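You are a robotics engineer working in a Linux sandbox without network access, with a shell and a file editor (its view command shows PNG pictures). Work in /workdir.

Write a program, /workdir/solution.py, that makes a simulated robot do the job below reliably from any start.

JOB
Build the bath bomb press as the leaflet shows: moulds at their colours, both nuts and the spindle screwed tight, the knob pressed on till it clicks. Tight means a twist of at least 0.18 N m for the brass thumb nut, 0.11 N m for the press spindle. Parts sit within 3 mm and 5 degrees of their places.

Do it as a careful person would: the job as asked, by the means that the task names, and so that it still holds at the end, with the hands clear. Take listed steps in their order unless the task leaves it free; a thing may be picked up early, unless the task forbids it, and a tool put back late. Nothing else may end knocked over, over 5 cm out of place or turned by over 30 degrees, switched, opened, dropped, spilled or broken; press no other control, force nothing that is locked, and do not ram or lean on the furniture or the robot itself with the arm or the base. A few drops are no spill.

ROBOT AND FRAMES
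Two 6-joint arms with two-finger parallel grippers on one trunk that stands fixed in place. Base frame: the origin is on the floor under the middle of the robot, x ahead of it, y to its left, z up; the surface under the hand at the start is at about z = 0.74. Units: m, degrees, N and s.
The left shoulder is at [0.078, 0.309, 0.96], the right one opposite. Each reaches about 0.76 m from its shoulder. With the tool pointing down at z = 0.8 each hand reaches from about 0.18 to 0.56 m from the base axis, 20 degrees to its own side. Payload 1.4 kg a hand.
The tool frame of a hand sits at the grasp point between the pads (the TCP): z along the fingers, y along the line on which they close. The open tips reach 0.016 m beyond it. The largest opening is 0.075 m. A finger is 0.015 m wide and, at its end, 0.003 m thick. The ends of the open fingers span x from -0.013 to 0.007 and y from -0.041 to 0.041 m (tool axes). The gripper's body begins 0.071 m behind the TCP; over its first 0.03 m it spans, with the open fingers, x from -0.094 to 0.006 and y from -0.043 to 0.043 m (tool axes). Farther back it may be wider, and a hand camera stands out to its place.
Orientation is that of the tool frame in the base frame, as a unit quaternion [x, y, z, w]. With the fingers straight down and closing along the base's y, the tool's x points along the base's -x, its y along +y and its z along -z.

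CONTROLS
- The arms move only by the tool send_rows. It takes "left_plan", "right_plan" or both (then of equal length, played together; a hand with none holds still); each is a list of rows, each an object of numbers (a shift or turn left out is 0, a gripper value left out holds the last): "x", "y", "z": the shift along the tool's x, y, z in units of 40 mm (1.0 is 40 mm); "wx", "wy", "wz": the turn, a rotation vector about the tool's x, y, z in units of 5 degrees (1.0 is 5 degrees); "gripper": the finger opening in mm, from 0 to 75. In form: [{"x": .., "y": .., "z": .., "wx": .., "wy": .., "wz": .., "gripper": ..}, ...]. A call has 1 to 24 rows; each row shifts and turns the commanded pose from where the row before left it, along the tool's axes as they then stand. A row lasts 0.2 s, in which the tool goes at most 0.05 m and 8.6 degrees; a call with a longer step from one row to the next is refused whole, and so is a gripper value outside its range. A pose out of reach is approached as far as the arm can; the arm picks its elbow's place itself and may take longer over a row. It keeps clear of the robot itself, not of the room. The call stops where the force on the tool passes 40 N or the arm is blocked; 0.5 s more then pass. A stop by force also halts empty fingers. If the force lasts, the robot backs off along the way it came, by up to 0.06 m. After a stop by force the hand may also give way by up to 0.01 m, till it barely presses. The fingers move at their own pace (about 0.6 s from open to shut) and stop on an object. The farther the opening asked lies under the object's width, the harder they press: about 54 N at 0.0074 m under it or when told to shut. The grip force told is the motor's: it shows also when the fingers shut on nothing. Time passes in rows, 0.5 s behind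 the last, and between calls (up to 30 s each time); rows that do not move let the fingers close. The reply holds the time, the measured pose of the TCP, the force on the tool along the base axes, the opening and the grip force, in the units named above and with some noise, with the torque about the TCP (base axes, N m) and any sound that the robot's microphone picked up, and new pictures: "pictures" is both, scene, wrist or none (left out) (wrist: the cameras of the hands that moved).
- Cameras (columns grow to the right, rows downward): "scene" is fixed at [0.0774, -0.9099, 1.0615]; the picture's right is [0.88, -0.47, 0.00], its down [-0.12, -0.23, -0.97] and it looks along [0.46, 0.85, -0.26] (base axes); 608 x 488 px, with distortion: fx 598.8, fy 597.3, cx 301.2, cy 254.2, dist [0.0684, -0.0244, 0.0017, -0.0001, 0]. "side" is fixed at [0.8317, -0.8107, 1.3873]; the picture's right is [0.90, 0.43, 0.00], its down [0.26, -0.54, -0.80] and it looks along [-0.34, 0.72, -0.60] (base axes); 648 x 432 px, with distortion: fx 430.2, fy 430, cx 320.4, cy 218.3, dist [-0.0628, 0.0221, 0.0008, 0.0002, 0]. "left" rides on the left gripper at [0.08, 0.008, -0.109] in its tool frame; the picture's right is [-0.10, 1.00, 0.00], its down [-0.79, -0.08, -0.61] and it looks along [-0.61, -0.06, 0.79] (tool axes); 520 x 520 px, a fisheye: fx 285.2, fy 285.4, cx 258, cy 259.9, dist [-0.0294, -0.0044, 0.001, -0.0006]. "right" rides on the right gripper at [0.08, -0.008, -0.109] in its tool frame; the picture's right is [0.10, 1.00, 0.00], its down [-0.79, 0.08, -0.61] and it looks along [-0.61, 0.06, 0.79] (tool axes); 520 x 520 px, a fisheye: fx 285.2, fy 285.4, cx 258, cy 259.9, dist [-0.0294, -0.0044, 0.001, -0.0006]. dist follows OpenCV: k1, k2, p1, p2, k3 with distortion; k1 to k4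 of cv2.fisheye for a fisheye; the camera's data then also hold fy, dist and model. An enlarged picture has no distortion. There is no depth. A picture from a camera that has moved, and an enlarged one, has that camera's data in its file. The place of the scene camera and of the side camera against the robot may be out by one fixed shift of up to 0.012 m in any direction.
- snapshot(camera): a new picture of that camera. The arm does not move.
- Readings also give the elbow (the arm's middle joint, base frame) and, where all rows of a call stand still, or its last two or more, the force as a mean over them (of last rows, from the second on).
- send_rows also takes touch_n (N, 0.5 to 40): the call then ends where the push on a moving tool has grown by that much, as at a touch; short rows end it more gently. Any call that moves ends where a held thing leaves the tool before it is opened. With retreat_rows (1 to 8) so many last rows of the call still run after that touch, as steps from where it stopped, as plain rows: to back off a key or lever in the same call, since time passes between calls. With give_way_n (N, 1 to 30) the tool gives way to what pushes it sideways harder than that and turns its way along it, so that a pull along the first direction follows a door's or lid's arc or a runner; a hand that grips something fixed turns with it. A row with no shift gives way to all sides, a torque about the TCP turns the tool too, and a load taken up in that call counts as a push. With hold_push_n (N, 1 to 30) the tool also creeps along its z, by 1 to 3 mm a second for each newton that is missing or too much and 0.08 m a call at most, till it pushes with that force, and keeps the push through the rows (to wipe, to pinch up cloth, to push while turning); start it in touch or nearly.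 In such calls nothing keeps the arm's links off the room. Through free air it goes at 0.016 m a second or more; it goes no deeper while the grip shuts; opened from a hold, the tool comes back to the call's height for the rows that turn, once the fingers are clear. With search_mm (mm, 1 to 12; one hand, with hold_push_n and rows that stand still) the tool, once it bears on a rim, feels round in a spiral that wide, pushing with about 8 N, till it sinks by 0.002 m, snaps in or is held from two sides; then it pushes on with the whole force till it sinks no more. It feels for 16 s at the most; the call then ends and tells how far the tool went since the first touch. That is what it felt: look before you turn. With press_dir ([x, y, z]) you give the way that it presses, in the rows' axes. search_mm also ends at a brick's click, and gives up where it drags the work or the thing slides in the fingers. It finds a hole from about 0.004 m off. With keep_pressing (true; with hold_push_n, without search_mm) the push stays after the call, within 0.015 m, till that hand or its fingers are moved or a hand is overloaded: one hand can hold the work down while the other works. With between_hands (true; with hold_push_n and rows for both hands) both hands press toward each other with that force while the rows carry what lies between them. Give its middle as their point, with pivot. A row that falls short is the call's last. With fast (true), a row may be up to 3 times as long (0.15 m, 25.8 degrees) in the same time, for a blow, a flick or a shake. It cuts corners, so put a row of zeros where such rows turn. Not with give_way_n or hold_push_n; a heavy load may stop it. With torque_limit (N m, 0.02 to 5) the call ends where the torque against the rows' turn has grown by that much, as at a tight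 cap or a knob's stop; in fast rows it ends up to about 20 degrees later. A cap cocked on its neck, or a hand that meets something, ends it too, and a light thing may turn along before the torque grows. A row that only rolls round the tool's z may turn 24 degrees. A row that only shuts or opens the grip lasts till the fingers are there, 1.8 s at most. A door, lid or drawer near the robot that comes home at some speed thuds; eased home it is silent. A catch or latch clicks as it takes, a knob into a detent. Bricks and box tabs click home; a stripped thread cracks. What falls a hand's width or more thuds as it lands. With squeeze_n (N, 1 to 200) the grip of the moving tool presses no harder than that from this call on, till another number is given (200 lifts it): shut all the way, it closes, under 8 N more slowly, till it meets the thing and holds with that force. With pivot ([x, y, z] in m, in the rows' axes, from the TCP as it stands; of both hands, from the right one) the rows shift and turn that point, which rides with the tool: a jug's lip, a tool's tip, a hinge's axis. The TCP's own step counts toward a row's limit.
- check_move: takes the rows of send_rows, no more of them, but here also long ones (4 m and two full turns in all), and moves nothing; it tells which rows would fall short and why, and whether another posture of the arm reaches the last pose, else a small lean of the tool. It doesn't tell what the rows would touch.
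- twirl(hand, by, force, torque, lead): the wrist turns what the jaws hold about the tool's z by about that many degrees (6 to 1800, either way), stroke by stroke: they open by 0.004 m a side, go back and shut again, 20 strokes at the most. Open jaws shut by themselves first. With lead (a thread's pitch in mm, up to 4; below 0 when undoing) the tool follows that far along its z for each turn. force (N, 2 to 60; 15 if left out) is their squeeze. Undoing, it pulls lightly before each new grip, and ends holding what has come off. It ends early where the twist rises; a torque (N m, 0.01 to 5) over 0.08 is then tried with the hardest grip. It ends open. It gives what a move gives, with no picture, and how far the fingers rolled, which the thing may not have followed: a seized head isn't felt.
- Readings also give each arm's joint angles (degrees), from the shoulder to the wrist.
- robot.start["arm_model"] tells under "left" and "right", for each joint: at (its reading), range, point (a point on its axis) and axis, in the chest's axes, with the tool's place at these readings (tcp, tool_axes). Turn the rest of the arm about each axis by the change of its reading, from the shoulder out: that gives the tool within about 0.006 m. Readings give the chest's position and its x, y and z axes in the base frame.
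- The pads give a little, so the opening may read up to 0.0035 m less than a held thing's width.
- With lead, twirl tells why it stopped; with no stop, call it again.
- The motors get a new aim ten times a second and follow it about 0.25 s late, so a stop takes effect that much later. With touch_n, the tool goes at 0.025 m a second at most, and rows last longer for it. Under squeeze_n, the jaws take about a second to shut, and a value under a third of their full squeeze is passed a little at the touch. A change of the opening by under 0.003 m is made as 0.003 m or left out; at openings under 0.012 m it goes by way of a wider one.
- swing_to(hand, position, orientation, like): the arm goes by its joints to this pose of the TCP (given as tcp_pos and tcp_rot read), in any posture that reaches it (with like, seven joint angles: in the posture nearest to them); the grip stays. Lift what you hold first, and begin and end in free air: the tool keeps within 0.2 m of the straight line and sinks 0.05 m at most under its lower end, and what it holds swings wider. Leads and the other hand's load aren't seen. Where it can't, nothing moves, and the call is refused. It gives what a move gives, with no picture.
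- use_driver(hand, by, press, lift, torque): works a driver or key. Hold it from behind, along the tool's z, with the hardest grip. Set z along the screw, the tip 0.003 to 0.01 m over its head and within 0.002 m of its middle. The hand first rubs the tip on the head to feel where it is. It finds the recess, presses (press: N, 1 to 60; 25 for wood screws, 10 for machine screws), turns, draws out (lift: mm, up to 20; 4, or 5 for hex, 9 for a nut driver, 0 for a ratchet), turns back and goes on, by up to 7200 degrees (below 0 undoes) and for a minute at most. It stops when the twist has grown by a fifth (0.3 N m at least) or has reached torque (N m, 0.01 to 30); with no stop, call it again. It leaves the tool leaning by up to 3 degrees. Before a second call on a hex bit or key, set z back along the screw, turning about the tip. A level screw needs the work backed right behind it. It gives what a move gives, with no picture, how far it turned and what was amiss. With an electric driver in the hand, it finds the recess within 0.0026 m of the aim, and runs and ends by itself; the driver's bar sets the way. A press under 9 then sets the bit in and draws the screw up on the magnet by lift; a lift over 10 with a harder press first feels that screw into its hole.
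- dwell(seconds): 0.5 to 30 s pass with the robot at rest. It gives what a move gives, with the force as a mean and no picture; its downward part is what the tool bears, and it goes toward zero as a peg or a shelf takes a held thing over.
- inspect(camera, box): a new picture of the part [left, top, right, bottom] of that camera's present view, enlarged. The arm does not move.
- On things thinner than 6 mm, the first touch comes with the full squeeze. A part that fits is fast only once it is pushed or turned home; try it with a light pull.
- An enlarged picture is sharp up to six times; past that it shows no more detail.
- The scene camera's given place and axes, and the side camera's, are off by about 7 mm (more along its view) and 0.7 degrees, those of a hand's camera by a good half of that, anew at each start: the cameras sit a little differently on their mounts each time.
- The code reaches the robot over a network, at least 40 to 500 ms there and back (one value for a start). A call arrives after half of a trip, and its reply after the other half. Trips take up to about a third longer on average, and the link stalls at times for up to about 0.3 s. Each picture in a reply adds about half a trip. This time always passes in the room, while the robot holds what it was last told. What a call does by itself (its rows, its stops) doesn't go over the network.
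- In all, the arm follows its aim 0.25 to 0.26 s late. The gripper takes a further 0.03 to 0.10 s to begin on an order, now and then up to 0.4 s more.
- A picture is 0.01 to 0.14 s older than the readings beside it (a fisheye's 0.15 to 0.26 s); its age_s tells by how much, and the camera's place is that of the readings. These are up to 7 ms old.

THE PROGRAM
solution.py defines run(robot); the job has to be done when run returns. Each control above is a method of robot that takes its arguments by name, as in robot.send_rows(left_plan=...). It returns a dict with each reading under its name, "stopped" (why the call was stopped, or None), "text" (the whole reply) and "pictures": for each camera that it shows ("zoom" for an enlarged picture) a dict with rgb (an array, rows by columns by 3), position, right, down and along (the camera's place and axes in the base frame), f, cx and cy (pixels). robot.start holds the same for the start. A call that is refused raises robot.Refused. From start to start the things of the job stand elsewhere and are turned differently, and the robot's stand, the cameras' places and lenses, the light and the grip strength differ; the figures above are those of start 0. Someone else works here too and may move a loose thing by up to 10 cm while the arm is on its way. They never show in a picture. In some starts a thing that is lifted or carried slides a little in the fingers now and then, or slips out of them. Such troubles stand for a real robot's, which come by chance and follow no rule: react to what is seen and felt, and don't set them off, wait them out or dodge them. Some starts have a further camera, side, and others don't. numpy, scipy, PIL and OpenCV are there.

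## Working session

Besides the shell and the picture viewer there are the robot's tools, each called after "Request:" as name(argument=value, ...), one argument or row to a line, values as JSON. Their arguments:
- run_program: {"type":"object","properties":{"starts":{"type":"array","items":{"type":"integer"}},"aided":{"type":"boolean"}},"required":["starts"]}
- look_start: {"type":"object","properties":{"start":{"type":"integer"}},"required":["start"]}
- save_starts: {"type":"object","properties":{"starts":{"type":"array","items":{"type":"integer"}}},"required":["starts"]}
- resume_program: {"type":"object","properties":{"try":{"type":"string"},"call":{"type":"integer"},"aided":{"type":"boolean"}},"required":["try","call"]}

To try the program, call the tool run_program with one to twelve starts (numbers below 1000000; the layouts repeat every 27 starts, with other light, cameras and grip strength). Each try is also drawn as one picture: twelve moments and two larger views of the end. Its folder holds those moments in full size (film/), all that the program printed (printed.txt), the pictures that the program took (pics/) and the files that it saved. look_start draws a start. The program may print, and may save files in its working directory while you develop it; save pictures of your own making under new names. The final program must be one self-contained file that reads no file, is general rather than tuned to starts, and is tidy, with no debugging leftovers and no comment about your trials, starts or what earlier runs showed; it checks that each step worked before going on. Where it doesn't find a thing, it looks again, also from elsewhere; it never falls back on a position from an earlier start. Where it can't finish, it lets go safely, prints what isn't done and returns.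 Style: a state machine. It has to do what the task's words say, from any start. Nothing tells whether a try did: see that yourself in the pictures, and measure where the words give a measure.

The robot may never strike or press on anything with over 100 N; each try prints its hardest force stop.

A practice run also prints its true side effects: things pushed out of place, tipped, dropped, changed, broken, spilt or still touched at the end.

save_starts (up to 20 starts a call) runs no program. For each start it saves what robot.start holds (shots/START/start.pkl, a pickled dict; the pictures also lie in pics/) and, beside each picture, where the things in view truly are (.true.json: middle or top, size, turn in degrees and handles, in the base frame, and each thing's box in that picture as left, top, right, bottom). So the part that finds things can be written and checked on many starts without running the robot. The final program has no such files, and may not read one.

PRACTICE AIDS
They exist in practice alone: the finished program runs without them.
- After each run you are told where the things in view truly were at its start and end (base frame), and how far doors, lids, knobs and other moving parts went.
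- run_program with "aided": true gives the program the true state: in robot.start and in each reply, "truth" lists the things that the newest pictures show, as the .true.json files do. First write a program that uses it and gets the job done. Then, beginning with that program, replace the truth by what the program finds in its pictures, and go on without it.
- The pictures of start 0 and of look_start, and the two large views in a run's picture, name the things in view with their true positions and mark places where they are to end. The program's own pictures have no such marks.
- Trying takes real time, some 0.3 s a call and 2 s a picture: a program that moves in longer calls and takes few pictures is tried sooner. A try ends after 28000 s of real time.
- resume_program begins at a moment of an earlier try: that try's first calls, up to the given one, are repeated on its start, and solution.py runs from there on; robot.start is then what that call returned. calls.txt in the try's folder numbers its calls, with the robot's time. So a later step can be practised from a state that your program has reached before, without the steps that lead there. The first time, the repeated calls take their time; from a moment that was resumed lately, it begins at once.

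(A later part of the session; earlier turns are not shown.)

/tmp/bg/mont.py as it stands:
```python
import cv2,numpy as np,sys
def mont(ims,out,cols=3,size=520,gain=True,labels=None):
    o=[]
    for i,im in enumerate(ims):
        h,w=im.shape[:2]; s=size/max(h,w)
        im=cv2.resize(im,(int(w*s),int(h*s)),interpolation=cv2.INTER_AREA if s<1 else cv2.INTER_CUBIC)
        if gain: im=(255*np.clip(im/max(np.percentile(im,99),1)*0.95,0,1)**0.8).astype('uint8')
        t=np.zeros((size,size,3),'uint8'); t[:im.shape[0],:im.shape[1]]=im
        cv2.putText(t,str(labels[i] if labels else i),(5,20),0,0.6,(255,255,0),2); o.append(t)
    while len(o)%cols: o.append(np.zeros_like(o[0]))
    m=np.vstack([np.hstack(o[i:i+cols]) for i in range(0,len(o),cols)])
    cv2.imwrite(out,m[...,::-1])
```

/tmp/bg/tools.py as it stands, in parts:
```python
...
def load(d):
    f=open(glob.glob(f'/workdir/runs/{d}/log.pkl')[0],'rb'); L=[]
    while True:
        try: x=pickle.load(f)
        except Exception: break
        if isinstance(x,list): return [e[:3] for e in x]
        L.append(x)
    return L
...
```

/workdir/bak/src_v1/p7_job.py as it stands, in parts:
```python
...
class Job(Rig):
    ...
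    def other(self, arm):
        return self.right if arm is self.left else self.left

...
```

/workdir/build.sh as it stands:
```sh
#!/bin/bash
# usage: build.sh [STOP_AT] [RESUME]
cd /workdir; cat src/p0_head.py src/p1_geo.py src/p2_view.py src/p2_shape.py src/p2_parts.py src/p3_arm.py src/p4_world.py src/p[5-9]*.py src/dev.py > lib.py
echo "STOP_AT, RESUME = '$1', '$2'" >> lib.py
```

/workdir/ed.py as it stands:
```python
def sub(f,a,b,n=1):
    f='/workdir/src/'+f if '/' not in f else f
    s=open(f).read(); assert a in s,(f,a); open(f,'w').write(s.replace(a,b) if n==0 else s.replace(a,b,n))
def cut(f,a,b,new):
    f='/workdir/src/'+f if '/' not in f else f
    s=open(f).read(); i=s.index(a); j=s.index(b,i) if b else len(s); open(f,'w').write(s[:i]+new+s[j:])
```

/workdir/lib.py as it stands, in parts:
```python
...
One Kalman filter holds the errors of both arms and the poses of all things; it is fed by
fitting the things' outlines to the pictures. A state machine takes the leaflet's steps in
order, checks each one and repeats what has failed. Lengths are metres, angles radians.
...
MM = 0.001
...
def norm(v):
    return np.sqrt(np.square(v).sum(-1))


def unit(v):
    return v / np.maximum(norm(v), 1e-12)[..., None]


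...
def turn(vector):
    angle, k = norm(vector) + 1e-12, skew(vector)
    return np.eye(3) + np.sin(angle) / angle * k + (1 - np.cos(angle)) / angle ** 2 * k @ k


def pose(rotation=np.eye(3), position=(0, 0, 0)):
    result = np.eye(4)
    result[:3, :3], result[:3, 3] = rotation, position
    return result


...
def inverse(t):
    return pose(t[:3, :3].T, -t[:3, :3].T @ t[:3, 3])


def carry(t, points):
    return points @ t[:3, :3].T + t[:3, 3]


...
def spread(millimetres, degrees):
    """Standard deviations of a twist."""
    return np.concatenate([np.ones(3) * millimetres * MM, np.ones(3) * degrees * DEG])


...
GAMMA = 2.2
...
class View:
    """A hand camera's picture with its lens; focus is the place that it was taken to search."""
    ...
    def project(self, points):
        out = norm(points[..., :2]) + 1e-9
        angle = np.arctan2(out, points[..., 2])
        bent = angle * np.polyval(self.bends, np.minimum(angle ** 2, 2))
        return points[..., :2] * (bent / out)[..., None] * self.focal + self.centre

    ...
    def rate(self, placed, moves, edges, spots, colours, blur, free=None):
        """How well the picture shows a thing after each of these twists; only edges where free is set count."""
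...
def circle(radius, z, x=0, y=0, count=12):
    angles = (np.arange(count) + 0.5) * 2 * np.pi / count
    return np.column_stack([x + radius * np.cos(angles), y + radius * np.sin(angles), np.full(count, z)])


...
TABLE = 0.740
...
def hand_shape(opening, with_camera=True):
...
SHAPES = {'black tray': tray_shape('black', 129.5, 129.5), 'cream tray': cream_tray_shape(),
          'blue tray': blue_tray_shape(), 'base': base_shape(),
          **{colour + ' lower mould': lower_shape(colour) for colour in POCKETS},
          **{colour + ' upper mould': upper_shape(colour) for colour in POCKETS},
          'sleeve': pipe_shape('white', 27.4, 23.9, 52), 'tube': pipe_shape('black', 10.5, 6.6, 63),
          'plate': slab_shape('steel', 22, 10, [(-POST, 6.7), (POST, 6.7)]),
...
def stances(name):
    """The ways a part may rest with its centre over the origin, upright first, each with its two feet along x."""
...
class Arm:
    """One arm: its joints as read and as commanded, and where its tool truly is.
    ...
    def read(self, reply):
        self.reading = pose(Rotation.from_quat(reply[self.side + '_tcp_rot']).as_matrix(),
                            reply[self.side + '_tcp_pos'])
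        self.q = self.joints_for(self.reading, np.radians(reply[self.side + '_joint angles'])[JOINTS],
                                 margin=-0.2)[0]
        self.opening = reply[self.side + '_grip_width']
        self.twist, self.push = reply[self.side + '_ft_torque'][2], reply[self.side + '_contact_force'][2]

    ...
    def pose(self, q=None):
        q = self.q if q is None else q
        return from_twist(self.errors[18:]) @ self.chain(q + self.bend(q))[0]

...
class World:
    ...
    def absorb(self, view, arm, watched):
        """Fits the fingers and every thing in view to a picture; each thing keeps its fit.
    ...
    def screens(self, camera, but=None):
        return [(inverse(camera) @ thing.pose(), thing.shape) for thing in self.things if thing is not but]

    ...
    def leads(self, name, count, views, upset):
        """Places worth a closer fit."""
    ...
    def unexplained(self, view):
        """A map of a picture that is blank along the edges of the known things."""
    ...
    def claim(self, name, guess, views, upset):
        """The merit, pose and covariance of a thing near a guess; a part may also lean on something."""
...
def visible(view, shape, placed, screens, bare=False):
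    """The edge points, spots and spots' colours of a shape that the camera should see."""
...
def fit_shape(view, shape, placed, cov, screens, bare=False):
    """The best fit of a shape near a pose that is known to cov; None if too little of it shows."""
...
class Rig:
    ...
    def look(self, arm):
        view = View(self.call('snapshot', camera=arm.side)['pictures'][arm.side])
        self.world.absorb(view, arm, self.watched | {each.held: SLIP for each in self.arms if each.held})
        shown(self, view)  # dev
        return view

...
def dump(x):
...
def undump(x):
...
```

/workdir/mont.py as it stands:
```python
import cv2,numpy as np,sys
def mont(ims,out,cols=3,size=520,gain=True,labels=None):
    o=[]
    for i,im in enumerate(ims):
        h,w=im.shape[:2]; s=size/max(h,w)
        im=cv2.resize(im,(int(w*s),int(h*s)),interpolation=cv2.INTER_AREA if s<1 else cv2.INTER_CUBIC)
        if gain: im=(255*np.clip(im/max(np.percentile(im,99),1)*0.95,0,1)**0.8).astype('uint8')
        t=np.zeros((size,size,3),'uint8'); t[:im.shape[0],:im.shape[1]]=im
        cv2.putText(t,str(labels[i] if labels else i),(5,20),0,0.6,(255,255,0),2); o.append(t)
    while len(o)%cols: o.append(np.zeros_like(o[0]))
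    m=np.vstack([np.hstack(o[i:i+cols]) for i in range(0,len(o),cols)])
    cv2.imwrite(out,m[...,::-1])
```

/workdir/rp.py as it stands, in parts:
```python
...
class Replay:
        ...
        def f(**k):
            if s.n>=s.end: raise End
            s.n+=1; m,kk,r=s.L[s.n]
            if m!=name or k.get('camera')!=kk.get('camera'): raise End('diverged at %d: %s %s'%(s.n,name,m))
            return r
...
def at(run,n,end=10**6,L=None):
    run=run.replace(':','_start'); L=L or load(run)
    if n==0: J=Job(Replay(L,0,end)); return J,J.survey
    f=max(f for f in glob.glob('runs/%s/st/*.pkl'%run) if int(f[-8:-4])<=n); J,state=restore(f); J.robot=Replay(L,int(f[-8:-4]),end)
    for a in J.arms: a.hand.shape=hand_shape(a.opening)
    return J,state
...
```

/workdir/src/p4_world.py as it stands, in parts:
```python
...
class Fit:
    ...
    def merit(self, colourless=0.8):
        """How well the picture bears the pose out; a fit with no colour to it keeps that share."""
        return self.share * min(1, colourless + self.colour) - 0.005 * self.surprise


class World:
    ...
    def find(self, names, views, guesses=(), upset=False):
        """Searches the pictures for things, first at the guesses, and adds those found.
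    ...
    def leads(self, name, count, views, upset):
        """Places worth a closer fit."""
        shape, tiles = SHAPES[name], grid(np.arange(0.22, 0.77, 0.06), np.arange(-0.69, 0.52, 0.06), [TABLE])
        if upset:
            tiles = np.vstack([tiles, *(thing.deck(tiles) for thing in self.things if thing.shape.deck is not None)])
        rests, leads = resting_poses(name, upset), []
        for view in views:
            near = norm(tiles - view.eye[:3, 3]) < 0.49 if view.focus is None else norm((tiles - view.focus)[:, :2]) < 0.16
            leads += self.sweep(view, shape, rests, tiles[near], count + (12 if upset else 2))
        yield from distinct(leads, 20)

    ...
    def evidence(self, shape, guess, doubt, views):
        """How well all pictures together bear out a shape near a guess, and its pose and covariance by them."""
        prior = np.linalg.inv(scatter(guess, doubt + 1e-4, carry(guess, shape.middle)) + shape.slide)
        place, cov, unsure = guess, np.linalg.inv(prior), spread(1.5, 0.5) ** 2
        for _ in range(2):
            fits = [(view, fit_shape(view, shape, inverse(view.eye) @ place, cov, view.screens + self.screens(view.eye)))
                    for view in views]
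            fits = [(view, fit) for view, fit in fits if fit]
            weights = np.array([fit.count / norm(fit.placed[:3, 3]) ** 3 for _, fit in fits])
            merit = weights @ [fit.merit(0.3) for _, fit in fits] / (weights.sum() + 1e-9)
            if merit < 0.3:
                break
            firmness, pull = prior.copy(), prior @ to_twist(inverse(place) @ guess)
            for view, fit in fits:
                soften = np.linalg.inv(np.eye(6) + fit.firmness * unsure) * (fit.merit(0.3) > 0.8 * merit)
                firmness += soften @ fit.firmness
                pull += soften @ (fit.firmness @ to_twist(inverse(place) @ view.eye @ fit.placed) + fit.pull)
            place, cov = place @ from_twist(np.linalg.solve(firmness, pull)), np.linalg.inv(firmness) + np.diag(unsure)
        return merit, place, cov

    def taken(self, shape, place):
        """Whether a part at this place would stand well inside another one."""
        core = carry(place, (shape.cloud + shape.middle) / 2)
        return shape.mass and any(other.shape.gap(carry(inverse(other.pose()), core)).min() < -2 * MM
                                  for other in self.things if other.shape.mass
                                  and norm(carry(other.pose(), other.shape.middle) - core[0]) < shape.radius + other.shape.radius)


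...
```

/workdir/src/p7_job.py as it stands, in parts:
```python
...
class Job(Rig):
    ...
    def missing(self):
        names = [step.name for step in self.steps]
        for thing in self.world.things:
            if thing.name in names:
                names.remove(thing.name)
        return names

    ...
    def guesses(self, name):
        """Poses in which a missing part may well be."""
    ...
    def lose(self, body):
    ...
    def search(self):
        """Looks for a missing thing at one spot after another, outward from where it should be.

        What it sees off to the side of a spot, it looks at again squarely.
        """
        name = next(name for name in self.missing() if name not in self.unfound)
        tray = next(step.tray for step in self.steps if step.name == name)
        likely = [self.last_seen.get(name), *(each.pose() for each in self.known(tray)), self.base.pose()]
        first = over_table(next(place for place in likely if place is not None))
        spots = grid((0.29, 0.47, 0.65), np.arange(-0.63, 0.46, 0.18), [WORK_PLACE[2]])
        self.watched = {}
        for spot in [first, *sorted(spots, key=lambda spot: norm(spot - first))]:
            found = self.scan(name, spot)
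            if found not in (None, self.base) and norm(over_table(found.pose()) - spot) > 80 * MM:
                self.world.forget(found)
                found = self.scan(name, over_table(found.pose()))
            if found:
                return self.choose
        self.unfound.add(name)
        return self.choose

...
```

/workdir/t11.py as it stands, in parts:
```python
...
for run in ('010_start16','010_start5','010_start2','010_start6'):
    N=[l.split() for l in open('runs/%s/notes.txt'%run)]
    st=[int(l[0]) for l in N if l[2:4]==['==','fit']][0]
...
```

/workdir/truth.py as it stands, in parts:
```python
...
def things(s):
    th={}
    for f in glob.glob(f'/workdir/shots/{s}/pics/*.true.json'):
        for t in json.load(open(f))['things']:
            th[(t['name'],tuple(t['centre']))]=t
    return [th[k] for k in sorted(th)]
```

View /workdir/v/a.png

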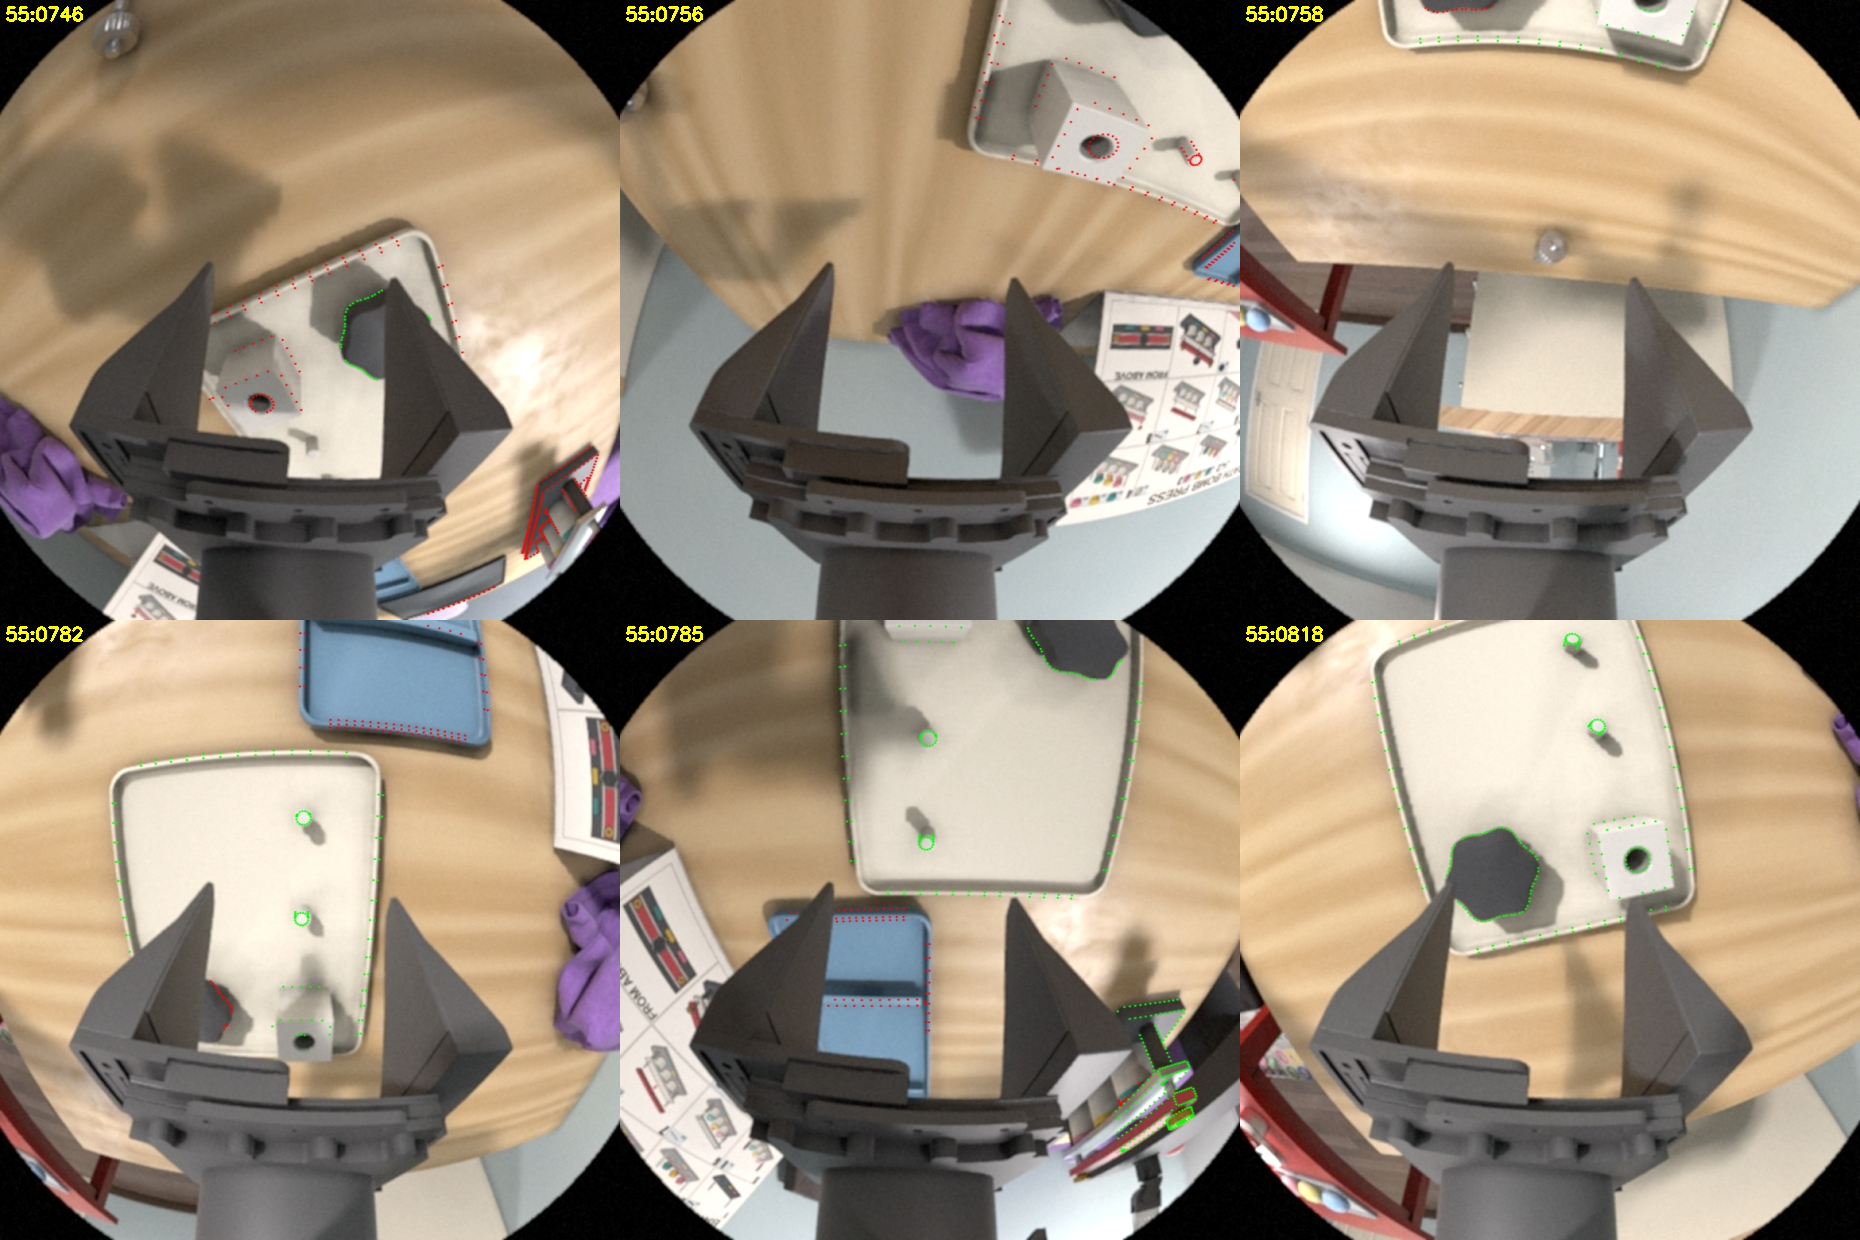

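```bash
cd /workdir; cat t30a.out t30b.out | cut -c1-220; ./build.sh; cat > t52.py <<'E'
# collect scans (world + views) for the search tests
from rp import *
import sys
out=[]; lib.shown=lambda *a:None; lib.note=lambda *a:None; Arm.strain=lambda s:-1
for arg in sys.argv[1:]:
    run,a,b=arg.rsplit(':',2); name=run.replace(':','_start'); L=load(name)
    cps=sorted(int(f[-8:-4]) for f in glob.glob('runs/%s/st/*.pkl'%name))
    ns=[l.split(None,2) for l in open('runs/%s/notes.txt'%name)]
    ends=sorted({int(l[0]) for l in ns if len(l)>2 and l[2].startswith('  unsure'.strip()) and int(a)<int(l[0])<=int(b)})
    for e in ends:
        c=max(c for c in cps if c<e); J,_=at(run,c,L=L); views=[]; last=None
        if any(l[0].isdigit() and int(l[0])==c and 'lost' in l[2] for l in ns if len(l)>2) and J.part in J.world.things: J.lose(J.part)
        for i in range(c+1,e+1):
            n,k,r=L[i]
            for arm in J.arms:
                if arm.side+'_tcp_pos' in r: arm.read(r)
            if n=='snapshot':
                arm=J.left if k['camera']=='left' else J.right; v=View(r['pictures'][arm.side]); J.world.absorb(v,arm,{}); v.charts={}; views.append(v)
        views=views[-2:]
        for v in views: v.light=None; v.eye=v.arm.pose(v.q)@v.arm.camera.local
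        J.robot=None; pickle.dump(dump((J,views)),open('/tmp/scan_%s_%d.pkl'%(name[9:],e),'wb')); print(e,c,J.missing(),flush=True)
E
./py t52.py 023:55:620:916
```

```text
023:68 157s G [-0.77 -0.7   0.  ] [np.float64(1.7), np.float64(9.1)] [] base 0.00 [0 0 0]; bar 0.90 [ 1 -1 -2]; knob 0.94 [ 500 -535  739]; cream t 0.72 [ 520 -370  741]; black t 0.57 [544 247 742]; blue tr 0.56 [617 -70
020:51 167s G [1.14 0.09 0.  ] [np.float64(-4.0), np.float64(1.8)] [] base 0.00 [0 0 0]; bar 0.87 [ 1 -1 -3]; knob 0.92 [ 456 -463  741]; cream t 0.76 [ 518 -370  738]; black t 0.63 [546 248 741]; blue tr 0.58 [617 -71 7
629 625 ['nut']
749 744 ['spindle']
754 744 ['spindle']
758 744 ['spindle']
762 744 ['spindle']
766 744 ['spindle']
772 744 ['spindle']
776 744 ['spindle']
780 744 ['spindle']
785 744 ['spindle']
795 790 ['spindle']
801 790 ['spindle']
812 807 ['spindle']
816 807 ['spindle']
821 807 ['spindle']
833 827 ['spindle']
843 838 ['spindle']
847 838 ['spindle']
852 838 ['spindle']
863 858 ['spindle']
869 858 ['spindle']
878 874 ['spindle']
882 874 ['spindle']
886 874 ['spindle']
891 874 ['spindle']
896 874 ['spindle']
900 874 ['spindle']
904 874 ['spindle']
908 874 ['spindle']
913 874 ['spindle']
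915 874 ['spindle']
```

```bash
cd /workdir; ps aux | grep t30 | head -3; cat t30a.out t30b.out | cut -c1-150; cat > t53.py <<'E'
from rp import *
import sys,time
def scan(f):
    J,views=undump(pickle.load(open('/tmp/scan_%s.pkl'%f,'rb')))
    for a in J.arms: a.hand.shape=hand_shape(a.opening)
    for v in views:
        v.light=cv2.GaussianBlur((v.rgb.astype('float32') + 6) ** GAMMA, (0, 0), 0.7); v.screens=[(p,hand_shape(a.opening,a is not v.arm)) for (p,_),a in zip(v.screens,J.arms)]
    return J,views
def feats(W,shape,place,views):
    o=[]
    for v in views:
        placed=inverse(v.eye)@place; sc=v.screens+W.screens(v.eye); full=len(visible(v,shape,placed,[])[0])
        fit=fit_shape(v,shape,placed,np.diag(spread(1.5,0.5)**2),sc)
        if not fit: o.append('none'); continue
        e,s,c=visible(v,shape,fit.placed,sc)
        if len(e)<5: o.append('none'); continue
        o.append('n%d/%d sh%.2f co%.2f su%.0f rate %.2f %.2f'%(fit.count,full,fit.share,fit.colour,fit.surprise,*[v.rate(fit.placed,np.zeros((1,6)),e,s[:0],c[:0],1,fr)[0] for fr in(None,W.unexplained(v))]))
    return ' | '.join(o)
def draw(W,shape,place,views):
    ims=[]
    for v in views:
        T=inverse(v.eye)@place; c=v.project(carry(T,shape.middle)); M=np.array([[3,0,150-3*c[0]],[0,3,150-3*c[1]]]); im=cv2.warpAffine(v.rgb,M,(300,300),flags=cv2.INTER_CUBIC)
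        for u in v.project(carry(T,visible(v,shape,T,v.screens+W.screens(v.eye))[0][:,:3])): cv2.circle(im,tuple(int(x) for x in (u-c)*3+150),1,(0,255,0),-1)
        ims.append(im)
    return ims
if __name__=='__main__':
    lib.note=lambda *a:None; ims=[]
    for f in sys.argv[1:]:
        J,views=scan(f); W=J.world; name=J.missing()[0]; W.refuted=[]; t0=time.time()
        c=np.mean([v.eye[:3,3] for v in views],0)
        for v in views: v.focus=FOCUS.get(f) if 'FOCUS' in globals() else None
        ns=[l for l in open(glob.glob('runs/02[3-9]_start%s/notes.txt'%f.split('_')[0])[0]) if l.split()[0]==f.split('_')[1] and ' found ' in l]
        if not ns: continue
        import re; a,b=[np.array(x.split(),float) for x in re.findall(r'\[(.*?)\]',ns[0])]; b=unit(b); ax=np.cross(Z,b)+1e-9
        place=pose(turn(unit(ax)*np.arccos(b[2])),a*MM)
        print(f,ns[0].split()[4],a.round(),feats(W,SHAPES[name],place,views)); ims+=draw(W,SHAPES[name],place,views)
    from mont import mont; mont(ims,'/workdir/v/a.png',6,300,gain=False)
E
./py t53.py 55_{629,749,758,766,780,785,795,801,816,821,833,847,852,863,869,886,900,913}
```

```text
agent     9732  0.0  0.0   4320  2640 ?        S    21:15   0:00 grep t30
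023:68 157s G [-0.77 -0.7   0.  ] [np.float64(1.7), np.float64(9.1)] [] base 0.00 [0 0 0]; bar 0.90 [ 1 -1 -2]; knob 0.94 [ 500 -535  739]; cream t 0.
020:51 167s G [1.14 0.09 0.  ] [np.float64(-4.0), np.float64(1.8)] [] base 0.00 [0 0 0]; bar 0.87 [ 1 -1 -3]; knob 0.92 [ 456 -463  741]; cream t 0.76
55_629 0.83 [386.  -0. 752.] n66/66 sh0.80 co0.95 su0 rate 0.47 0.47 | n68/68 sh0.81 co0.91 su0 rate 0.41 0.41
55_749 0.6 [ 503. -464.  755.] n26/84 sh0.61 co1.00 su0 rate 0.48 0.17 | n20/65 sh0.20 co1.00 su3 rate 0.15 0.04
55_758 0.7 [ 524. -677.  788.] none | n70/70 sh0.69 co0.90 su0 rate 0.28 0.28
55_766 0.67 [ 540. -517.  755.] none | n25/26 sh0.67 co1.00 su3 rate 0.40 0.05
55_780 0.73 [ 552. -343.  748.] none | n42/46 sh0.75 co1.00 su0 rate 0.57 0.55
55_785 0.71 [ 536. -476.  759.] n28/85 sh0.63 co0.98 su0 rate 0.48 0.26 | none
55_795 0.73 [ 553. -282.  794.] none | n55/87 sh0.71 co0.71 su0 rate 0.45 0.34
55_801 0.68 [ 581. -414.  798.] n36/71 sh0.58 co1.00 su0 rate 0.33 0.23 | none
55_816 0.67 [ 508. -446.  786.] none | n34/35 sh0.65 co0.94 su0 rate 0.49 0.49
55_821 0.74 [ 562. -454.  757.] none | n55/82 sh0.72 co0.99 su1 rate 0.36 0.14
55_833 0.65 [ 554. -460.  750.] n33/82 sh0.56 co0.99 su2 rate 0.35 0.24 | n21/72 sh0.73 co0.92 su2 rate 0.49 0.42
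55_847 0.69 [ 551. -342.  745.] none | n32/38 sh0.70 co1.00 su0 rate 0.52 0.50
55_852 0.65 [304.   1. 836.] none | n51/90 sh0.78 co0.69 su0 rate 0.48 0.37
55_863 0.73 [ 551. -469.  738.] none | n48/87 sh0.74 co0.83 su0 rate 0.39 0.18
55_869 0.61 [ 545. -464.  754.] n34/79 sh0.53 co0.99 su1 rate 0.29 0.20 | n20/74 sh0.78 co0.95 su1 rate 0.50 0.41
55_886 0.67 [ 595. -515.  747.] none | n27/82 sh0.65 co0.76 su0 rate 0.40 0.37
55_900 0.62 [ 526. -676.  789.] n64/64 sh0.63 co0.71 su1 rate 0.21 0.21 | n70/70 sh0.76 co0.90 su1 rate 0.27 0.27
55_913 0.74 [ 783. -192.  804.] n32/32 sh0.74 co0.70 su0 rate 0.43 0.43 | none
```

View /workdir/v/a.png

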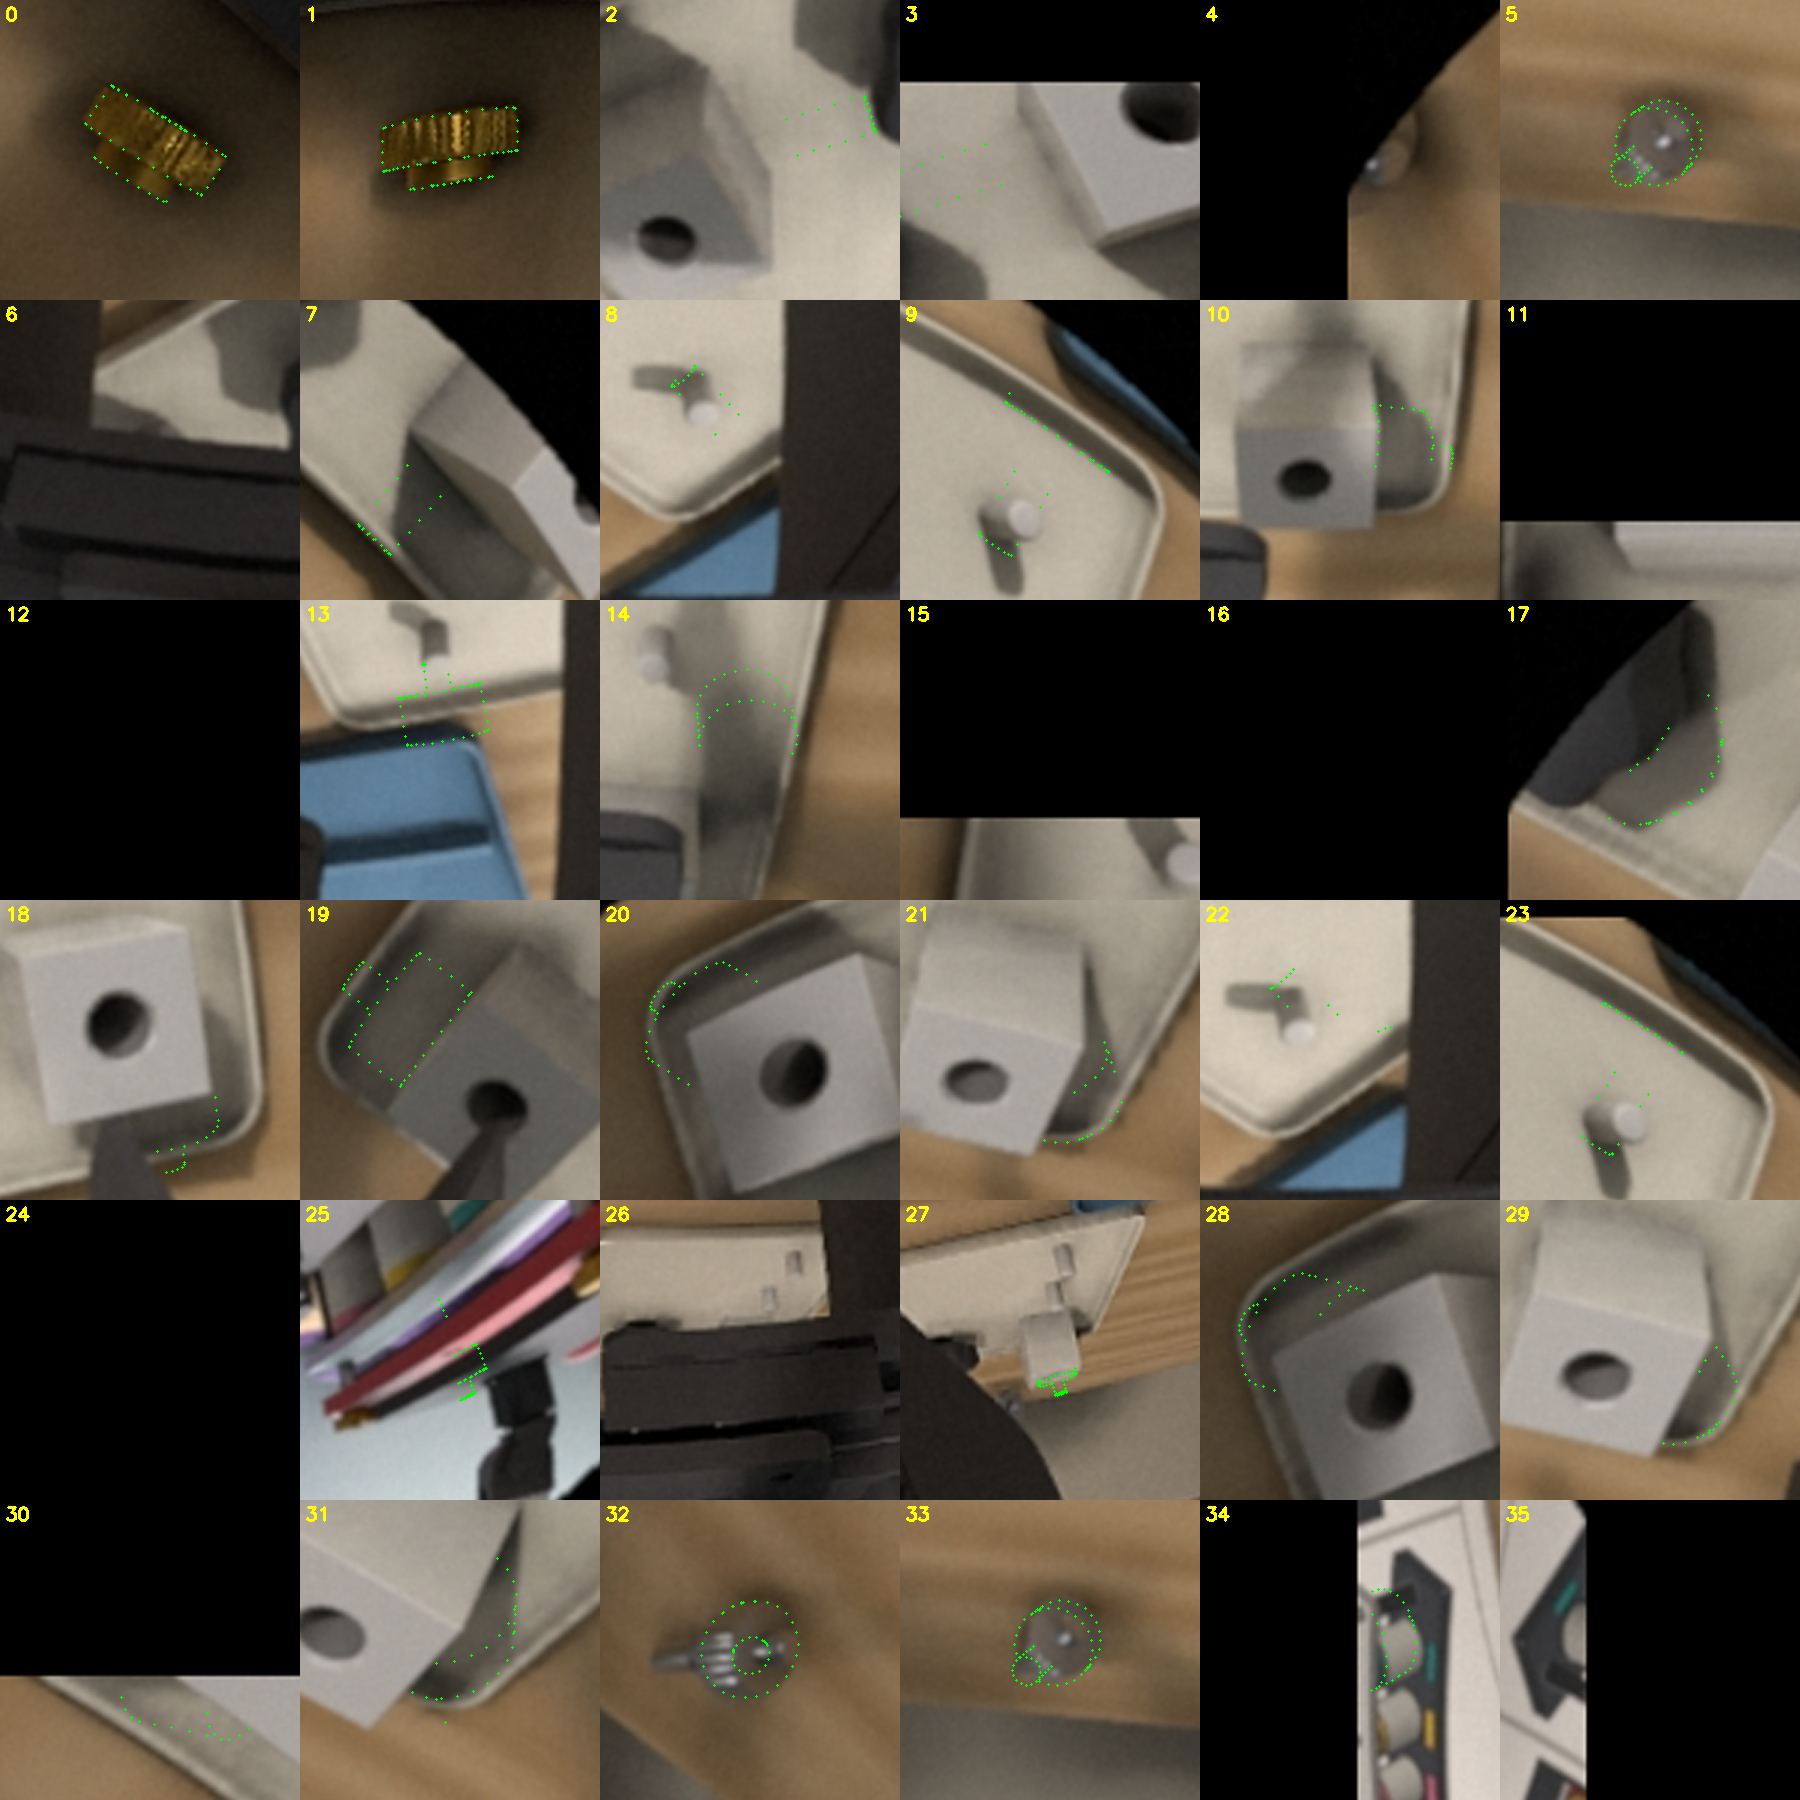

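```bash
cd /workdir; cat > e1.py <<'E'
from ed import *
sub('src/p4_world.py','np.arange(-0.69, 0.52, 0.06), [TABLE])','np.arange(-0.75, 0.52, 0.06), [TABLE])')
sub('src/p4_world.py','''            merit = weights @ [fit.merit(0.3) for _, fit in fits] / (weights.sum() + 1e-9)
            if merit < 0.3:
''','''            merit = weights @ [fit.merit(0.3) for _, fit in fits] / (weights.sum() + 1e-9)
            shown = min(1, sum(fit.count for _, fit in fits) / 110) ** 0.5
            if merit * shown < 0.3:
''')
sub('src/p4_world.py','''        return merit, place, cov

    def taken''','''        return merit * shown, place, cov

    def taken''')
sub('src/p4_world.py','''                                  for other in self.things if other.shape.mass
                                  and norm(carry''','''                                  for other in self.things
                                  if norm(carry''')
sub('src/p7_job.py','np.arange(-0.63, 0.46, 0.18)','np.arange(-0.66, 0.43, 0.18)')
E
./py e1.py; ./build.sh; cat > t54.py <<'E'
from t53 import *
ims=[]
for f in sys.argv[1:]:
    J,views=scan(f); W=J.world; name=J.missing()[0]; W.refuted=[]; t0=time.time(); out=[]; lib.note=lambda *a: out.append(a)
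    # focus: where the two views' free rays meet the table
    c=np.mean([ (lambda e,r: e+r*(0.759-e[2])/r[2])(v.eye[:3,3],v.eye[:3,:3]@unit(np.array([0,-0.5,1]))) for v in views],0)
    for v in views: v.focus=c
    n=len(W.things); W.find([name],views,J.guesses(name),upset=True)
    print(f,c.round(2),'%.0fs'%(time.time()-t0),*[x for a in out for x in a],flush=True)
    if len(W.things)>n: b=W.things.pop(); ims+=draw(W,b.shape,b.pose(),views)
from mont import mont; mont(ims,'/workdir/v/a.png',6,300,gain=False)
E
./py t54.py 55_{629,749,758,762,766,780,785,795,801,816,821,833,847,852,863,869,886,900,904,913}; cat t30a.out t30b.out | cut -c1-250
```

```text
55_629 [0.38 0.03 0.76] 11s   found nut 0.83 [385.66  -0.05 752.39] [-0.98 -0.18  0.  ]   unsure
55_749 [ 0.49 -0.55  0.76] 23s   unsure spindle 0.41 [ 449. -461.  748.] spindle 0.40 [ 478. -511.  790.] spindle 0.40 [ 456. -464.  746.]
55_758 [ 0.56 -0.56  0.76] 21s   unsure spindle 0.58 [ 527. -747.  745.] spindle 0.56 [ 524. -677.  788.] spindle 0.50 [ 538. -671.  776.]
55_762 [ 0.52 -0.64  0.76] 19s   unsure spindle 0.52 [ 513. -688.  787.] spindle 0.50 [ 504. -696.  787.] spindle 0.47 [ 524. -681.  790.]
55_766 [ 0.42 -0.6   0.76] 19s   unsure spindle 0.53 [ 516. -680.  788.] spindle 0.53 [ 519. -682.  788.] spindle 0.52 [ 519. -682.  788.]
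55_780 [ 0.46 -0.44  0.76] 22s   unsure spindle 0.40 [ 571. -451.  760.] spindle 0.39 [ 455. -458.  753.] spindle 0.36 [ 490. -499.  784.]
55_785 [ 0.55 -0.34  0.76] 28s   unsure spindle 0.38 [ 597. -442.  756.] spindle 0.36 [ 548. -443.  749.] spindle 0.36 [ 606. -440.  746.]
55_795 [ 0.53 -0.47  0.76] 24s   unsure spindle 0.48 [307.   2. 841.] spindle 0.48 [306.   3. 840.] spindle 0.47 [ 563. -457.  753.]
55_801 [ 0.55 -0.28  0.76] 26s   unsure spindle 0.39 [ 549. -341.  756.] spindle 0.39 [ 549. -320.  799.] spindle 0.38 [ 544. -391.  755.]
55_816 [ 0.62 -0.4   0.76] 19s   unsure spindle 0.40 [ 574. -461.  791.] spindle 0.39 [ 600. -521.  742.] spindle 0.38 [ 508. -446.  786.]
55_821 [ 0.5  -0.44  0.76] 24s   unsure spindle 0.47 [ 548. -507.  787.] spindle 0.45 [ 546. -498.  786.] spindle 0.45 [ 544. -497.  787.]
55_833 [ 0.52 -0.42  0.76] 19s   unsure spindle 0.41 [308.   3. 843.] spindle 0.39 [ 569. -451.  743.] spindle 0.32 [ 589. -524.  746.]
55_847 [ 0.46 -0.45  0.76] 22s   unsure spindle 0.44 [ 495. -494.  784.] spindle 0.41 [ 550. -493.  789.] spindle 0.40 [ 552. -494.  788.]
55_852 [ 0.55 -0.34  0.76] 25s   unsure spindle 0.43 [293.  -2. 870.] spindle 0.35 [ 543. -439.  753.] spindle 0.34 [ 503. -448.  787.]
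55_863 [0.41 0.02 0.76] 44s   unsure spindle 0.48 [415. 142. 748.] spindle 0.48 [ 551. -469.  738.] spindle 0.45 [431. 105. 795.]
55_869 [ 0.51 -0.43  0.76] 19s   unsure spindle 0.45 [ 564. -450.  746.] spindle 0.43 [301.   0. 839.] spindle 0.43 [304.   0. 839.]
55_886 [ 0.61 -0.4   0.76] 16s   unsure spindle 0.35 [ 595. -515.  747.] spindle 0.30 [ 585. -523.  743.] spindle 0.29 [ 738. -410.  788.]
55_900 [ 0.56 -0.6   0.76] 20s   found spindle 0.62 [ 525.83 -675.84  789.35] [ 0.28 -0.65 -0.71]   unsure
55_904 [ 0.52 -0.64  0.76] 19s   unsure spindle 0.57 [ 511. -685.  792.] spindle 0.55 [ 512. -689.  787.] spindle 0.52 [ 512. -688.  786.]
55_913 [ 0.57 -0.28  0.76] 25s   unsure spindle 0.37 [ 552. -386.  755.] spindle 0.31 [ 551. -297.  790.] spindle 0.28 [ 558. -286.  788.]
023:68 157s G [-0.77 -0.7   0.  ] [np.float64(1.7), np.float64(9.1)] [] base 0.00 [0 0 0]; bar 0.90 [ 1 -1 -2]; knob 0.94 [ 500 -535  739]; cream t 0.72 [ 520 -370  741]; black t 0.57 [544 247 742]; blue tr 0.56 [617 -70 742]; spindle 0.79 [ 562 -436
023:73 197s G [ 0.49 -0.25 -0.  ] [np.float64(-0.0), np.float64(-2.5)] [] base 0.00 [0 0 0]; bar 0.94 [ 1  1 -1]; knob 0.95 [ 473 -504  741]; cream t 0.88 [ 514 -446  740]; blue tr 0.61 [ 617 -120  741]; black t 0.59 [547 207 741]; spindle 0.54 [ 734
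023:55 371s G [ 0.07 -0.62  0.  ] [np.float64(2.2), np.float64(2.9)] [] base 0.00 [0 0 0]; knob 0.94 [ 483 -480  742]; cream t 0.78 [ 522 -420  740]; bar 0.77 [-6  0 16]; tube 0.65 [ 4 -1  0]; blue tr 0.60 [ 618 -120  743]; black t 0.59 [523 202 740]
020:51 167s G [1.14 0.09 0.  ] [np.float64(-4.0), np.float64(1.8)] [] base 0.00 [0 0 0]; bar 0.87 [ 1 -1 -3]; knob 0.92 [ 456 -463  741]; cream t 0.76 [ 518 -370  738]; black t 0.63 [546 248 741]; blue tr 0.58 [617 -71 740]; spindle 0.74 [ 539 -457  
020:27 189s G [ 0.14  0.3  -0.  ] [np.float64(-3.9), np.float64(-0.0)] [] base 0.00 [0 0 0]; bar 0.93 [ 0  0 -1]; knob 0.96 [ 483 -429  741]; cream t 0.85 [ 521 -369  740]; black t 0.57 [533 280 742]; blue tr 0.56 [616 -70 742]; spindle 0.82 [ 606 -5
027:41 350s G [-0.19  0.24  0.  ] [np.float64(1.0), np.float64(9.0)] [] base 0.00 [0 0 0]; bar 0.92 [ 0 -1 -1]; knob 0.95 [ 501 -534  737]; cream t 0.66 [ 520 -370  739]; black t 0.61 [544 247 742]; blue tr 0.57 [617 -70 741]; spindle 0.68 [ 562 -435
```

```bash
cd /workdir; cat > t55.py <<'E'
from t53 import *
ims=[]
for f in sys.argv[1:]:
    J,views=scan(f); W=J.world; name='spindle'; W.refuted=[]; lib.note=lambda *a:None
    for v in views: v.focus=np.array([0.53,-0.74,0.76])
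    cl=sorted([W.claim(name,p,views,True) for p in W.leads(name,1,views,True)],key=lambda c:-c[0])
    for m,p,_ in cl[:3]:
        print(f,round(m,2),p[:3,3]/MM,p[:3,2],[round(norm(v.eye[:3,3]-p[:3,3]),2) for v in views],feats(W,SHAPES[name],p,views)); ims+=draw(W,SHAPES[name],p,views)
from mont import mont; mont(ims,'/workdir/v/a.png',6,300,gain=True)
print([(r[2,2].round(2),f/MM) for r,f in stances('spindle')])
E
./py t55.py 55_{762,900,904}; grep 023:73 t30a.out
```

```text
55_762 0.53 [ 500.27 -694.36  787.89] [ 0.7  -0.12 -0.71] [np.float64(0.17), np.float64(0.16)] n70/70 sh0.51 co0.75 su3 rate 0.26 0.26 | n70/70 sh0.56 co0.77 su3 rate 0.27 0.27
55_762 0.52 [ 513.5  -688.29  787.32] [ 0.58 -0.39 -0.71] [np.float64(0.17), np.float64(0.16)] n71/71 sh0.56 co0.89 su0 rate 0.35 0.35 | n70/70 sh0.50 co0.74 su1 rate 0.20 0.20
55_762 0.5 [ 503.53 -695.73  787.14] [ 0.7  -0.11 -0.71] [np.float64(0.17), np.float64(0.16)] n70/70 sh0.56 co0.77 su0 rate 0.26 0.26 | n71/71 sh0.58 co0.74 su5 rate 0.24 0.24
55_900 0.62 [ 525.83 -675.84  789.35] [ 0.28 -0.65 -0.71] [np.float64(0.22), np.float64(0.27)] n64/64 sh0.54 co0.75 su1 rate 0.23 0.23 | n71/71 sh0.76 co0.92 su1 rate 0.28 0.28
55_900 0.58 [ 532.8  -675.27  788.29] [ 0.11 -0.7  -0.71] [np.float64(0.22), np.float64(0.27)] n72/72 sh0.57 co0.80 su0 rate 0.29 0.29 | n73/73 sh0.55 co0.90 su1 rate 0.24 0.24
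55_900 0.57 [ 529.54 -749.51  744.01] [0.21 0.94 0.26] [np.float64(0.3), np.float64(0.36)] n88/88 sh0.72 co0.46 su0 rate 0.26 0.26 | n79/79 sh0.69 co0.63 su0 rate 0.28 0.28
55_904 0.57 [ 511.14 -684.84  792.47] [ 0.56 -0.39 -0.73] [np.float64(0.16), np.float64(0.16)] n71/71 sh0.70 co0.83 su0 rate 0.38 0.38 | n70/70 sh0.41 co0.60 su3 rate 0.20 0.20
55_904 0.55 [ 512.4  -688.91  787.38] [ 0.61 -0.35 -0.71] [np.float64(0.17), np.float64(0.17)] n69/69 sh0.56 co0.83 su1 rate 0.34 0.34 | n69/69 sh0.52 co0.77 su0 rate 0.21 0.21
55_904 0.52 [ 511.59 -687.51  786.09] [ 0.58 -0.41 -0.71] [np.float64(0.17), np.float64(0.16)] n71/71 sh0.54 co0.92 su5 rate 0.35 0.35 | n68/68 sh0.52 co0.60 su6 rate 0.28 0.28
[(np.float64(1.0), array([-4.6,  4.6])), (np.float64(0.26), array([-36.03,   0.21])), (np.float64(0.0), array([-3.55, 12.45])), (np.float64(-0.71), array([-1.09, 13.05])), (np.float64(-1.0), array([-4.,  4.]))]
023:73 197s G [ 0.49 -0.25 -0.  ] [np.float64(-0.0), np.float64(-2.5)] [] base 0.00 [0 0 0]; bar 0.94 [ 1  1 -1]; knob 0.95 [ 473 -504  741]; cream t 0.88 [ 514 -446  740]; blue tr 0.61 [ 617 -120  741]; black t 0.59 [547 207 741]; spindle 0.54 [ 734 -187  740]
```

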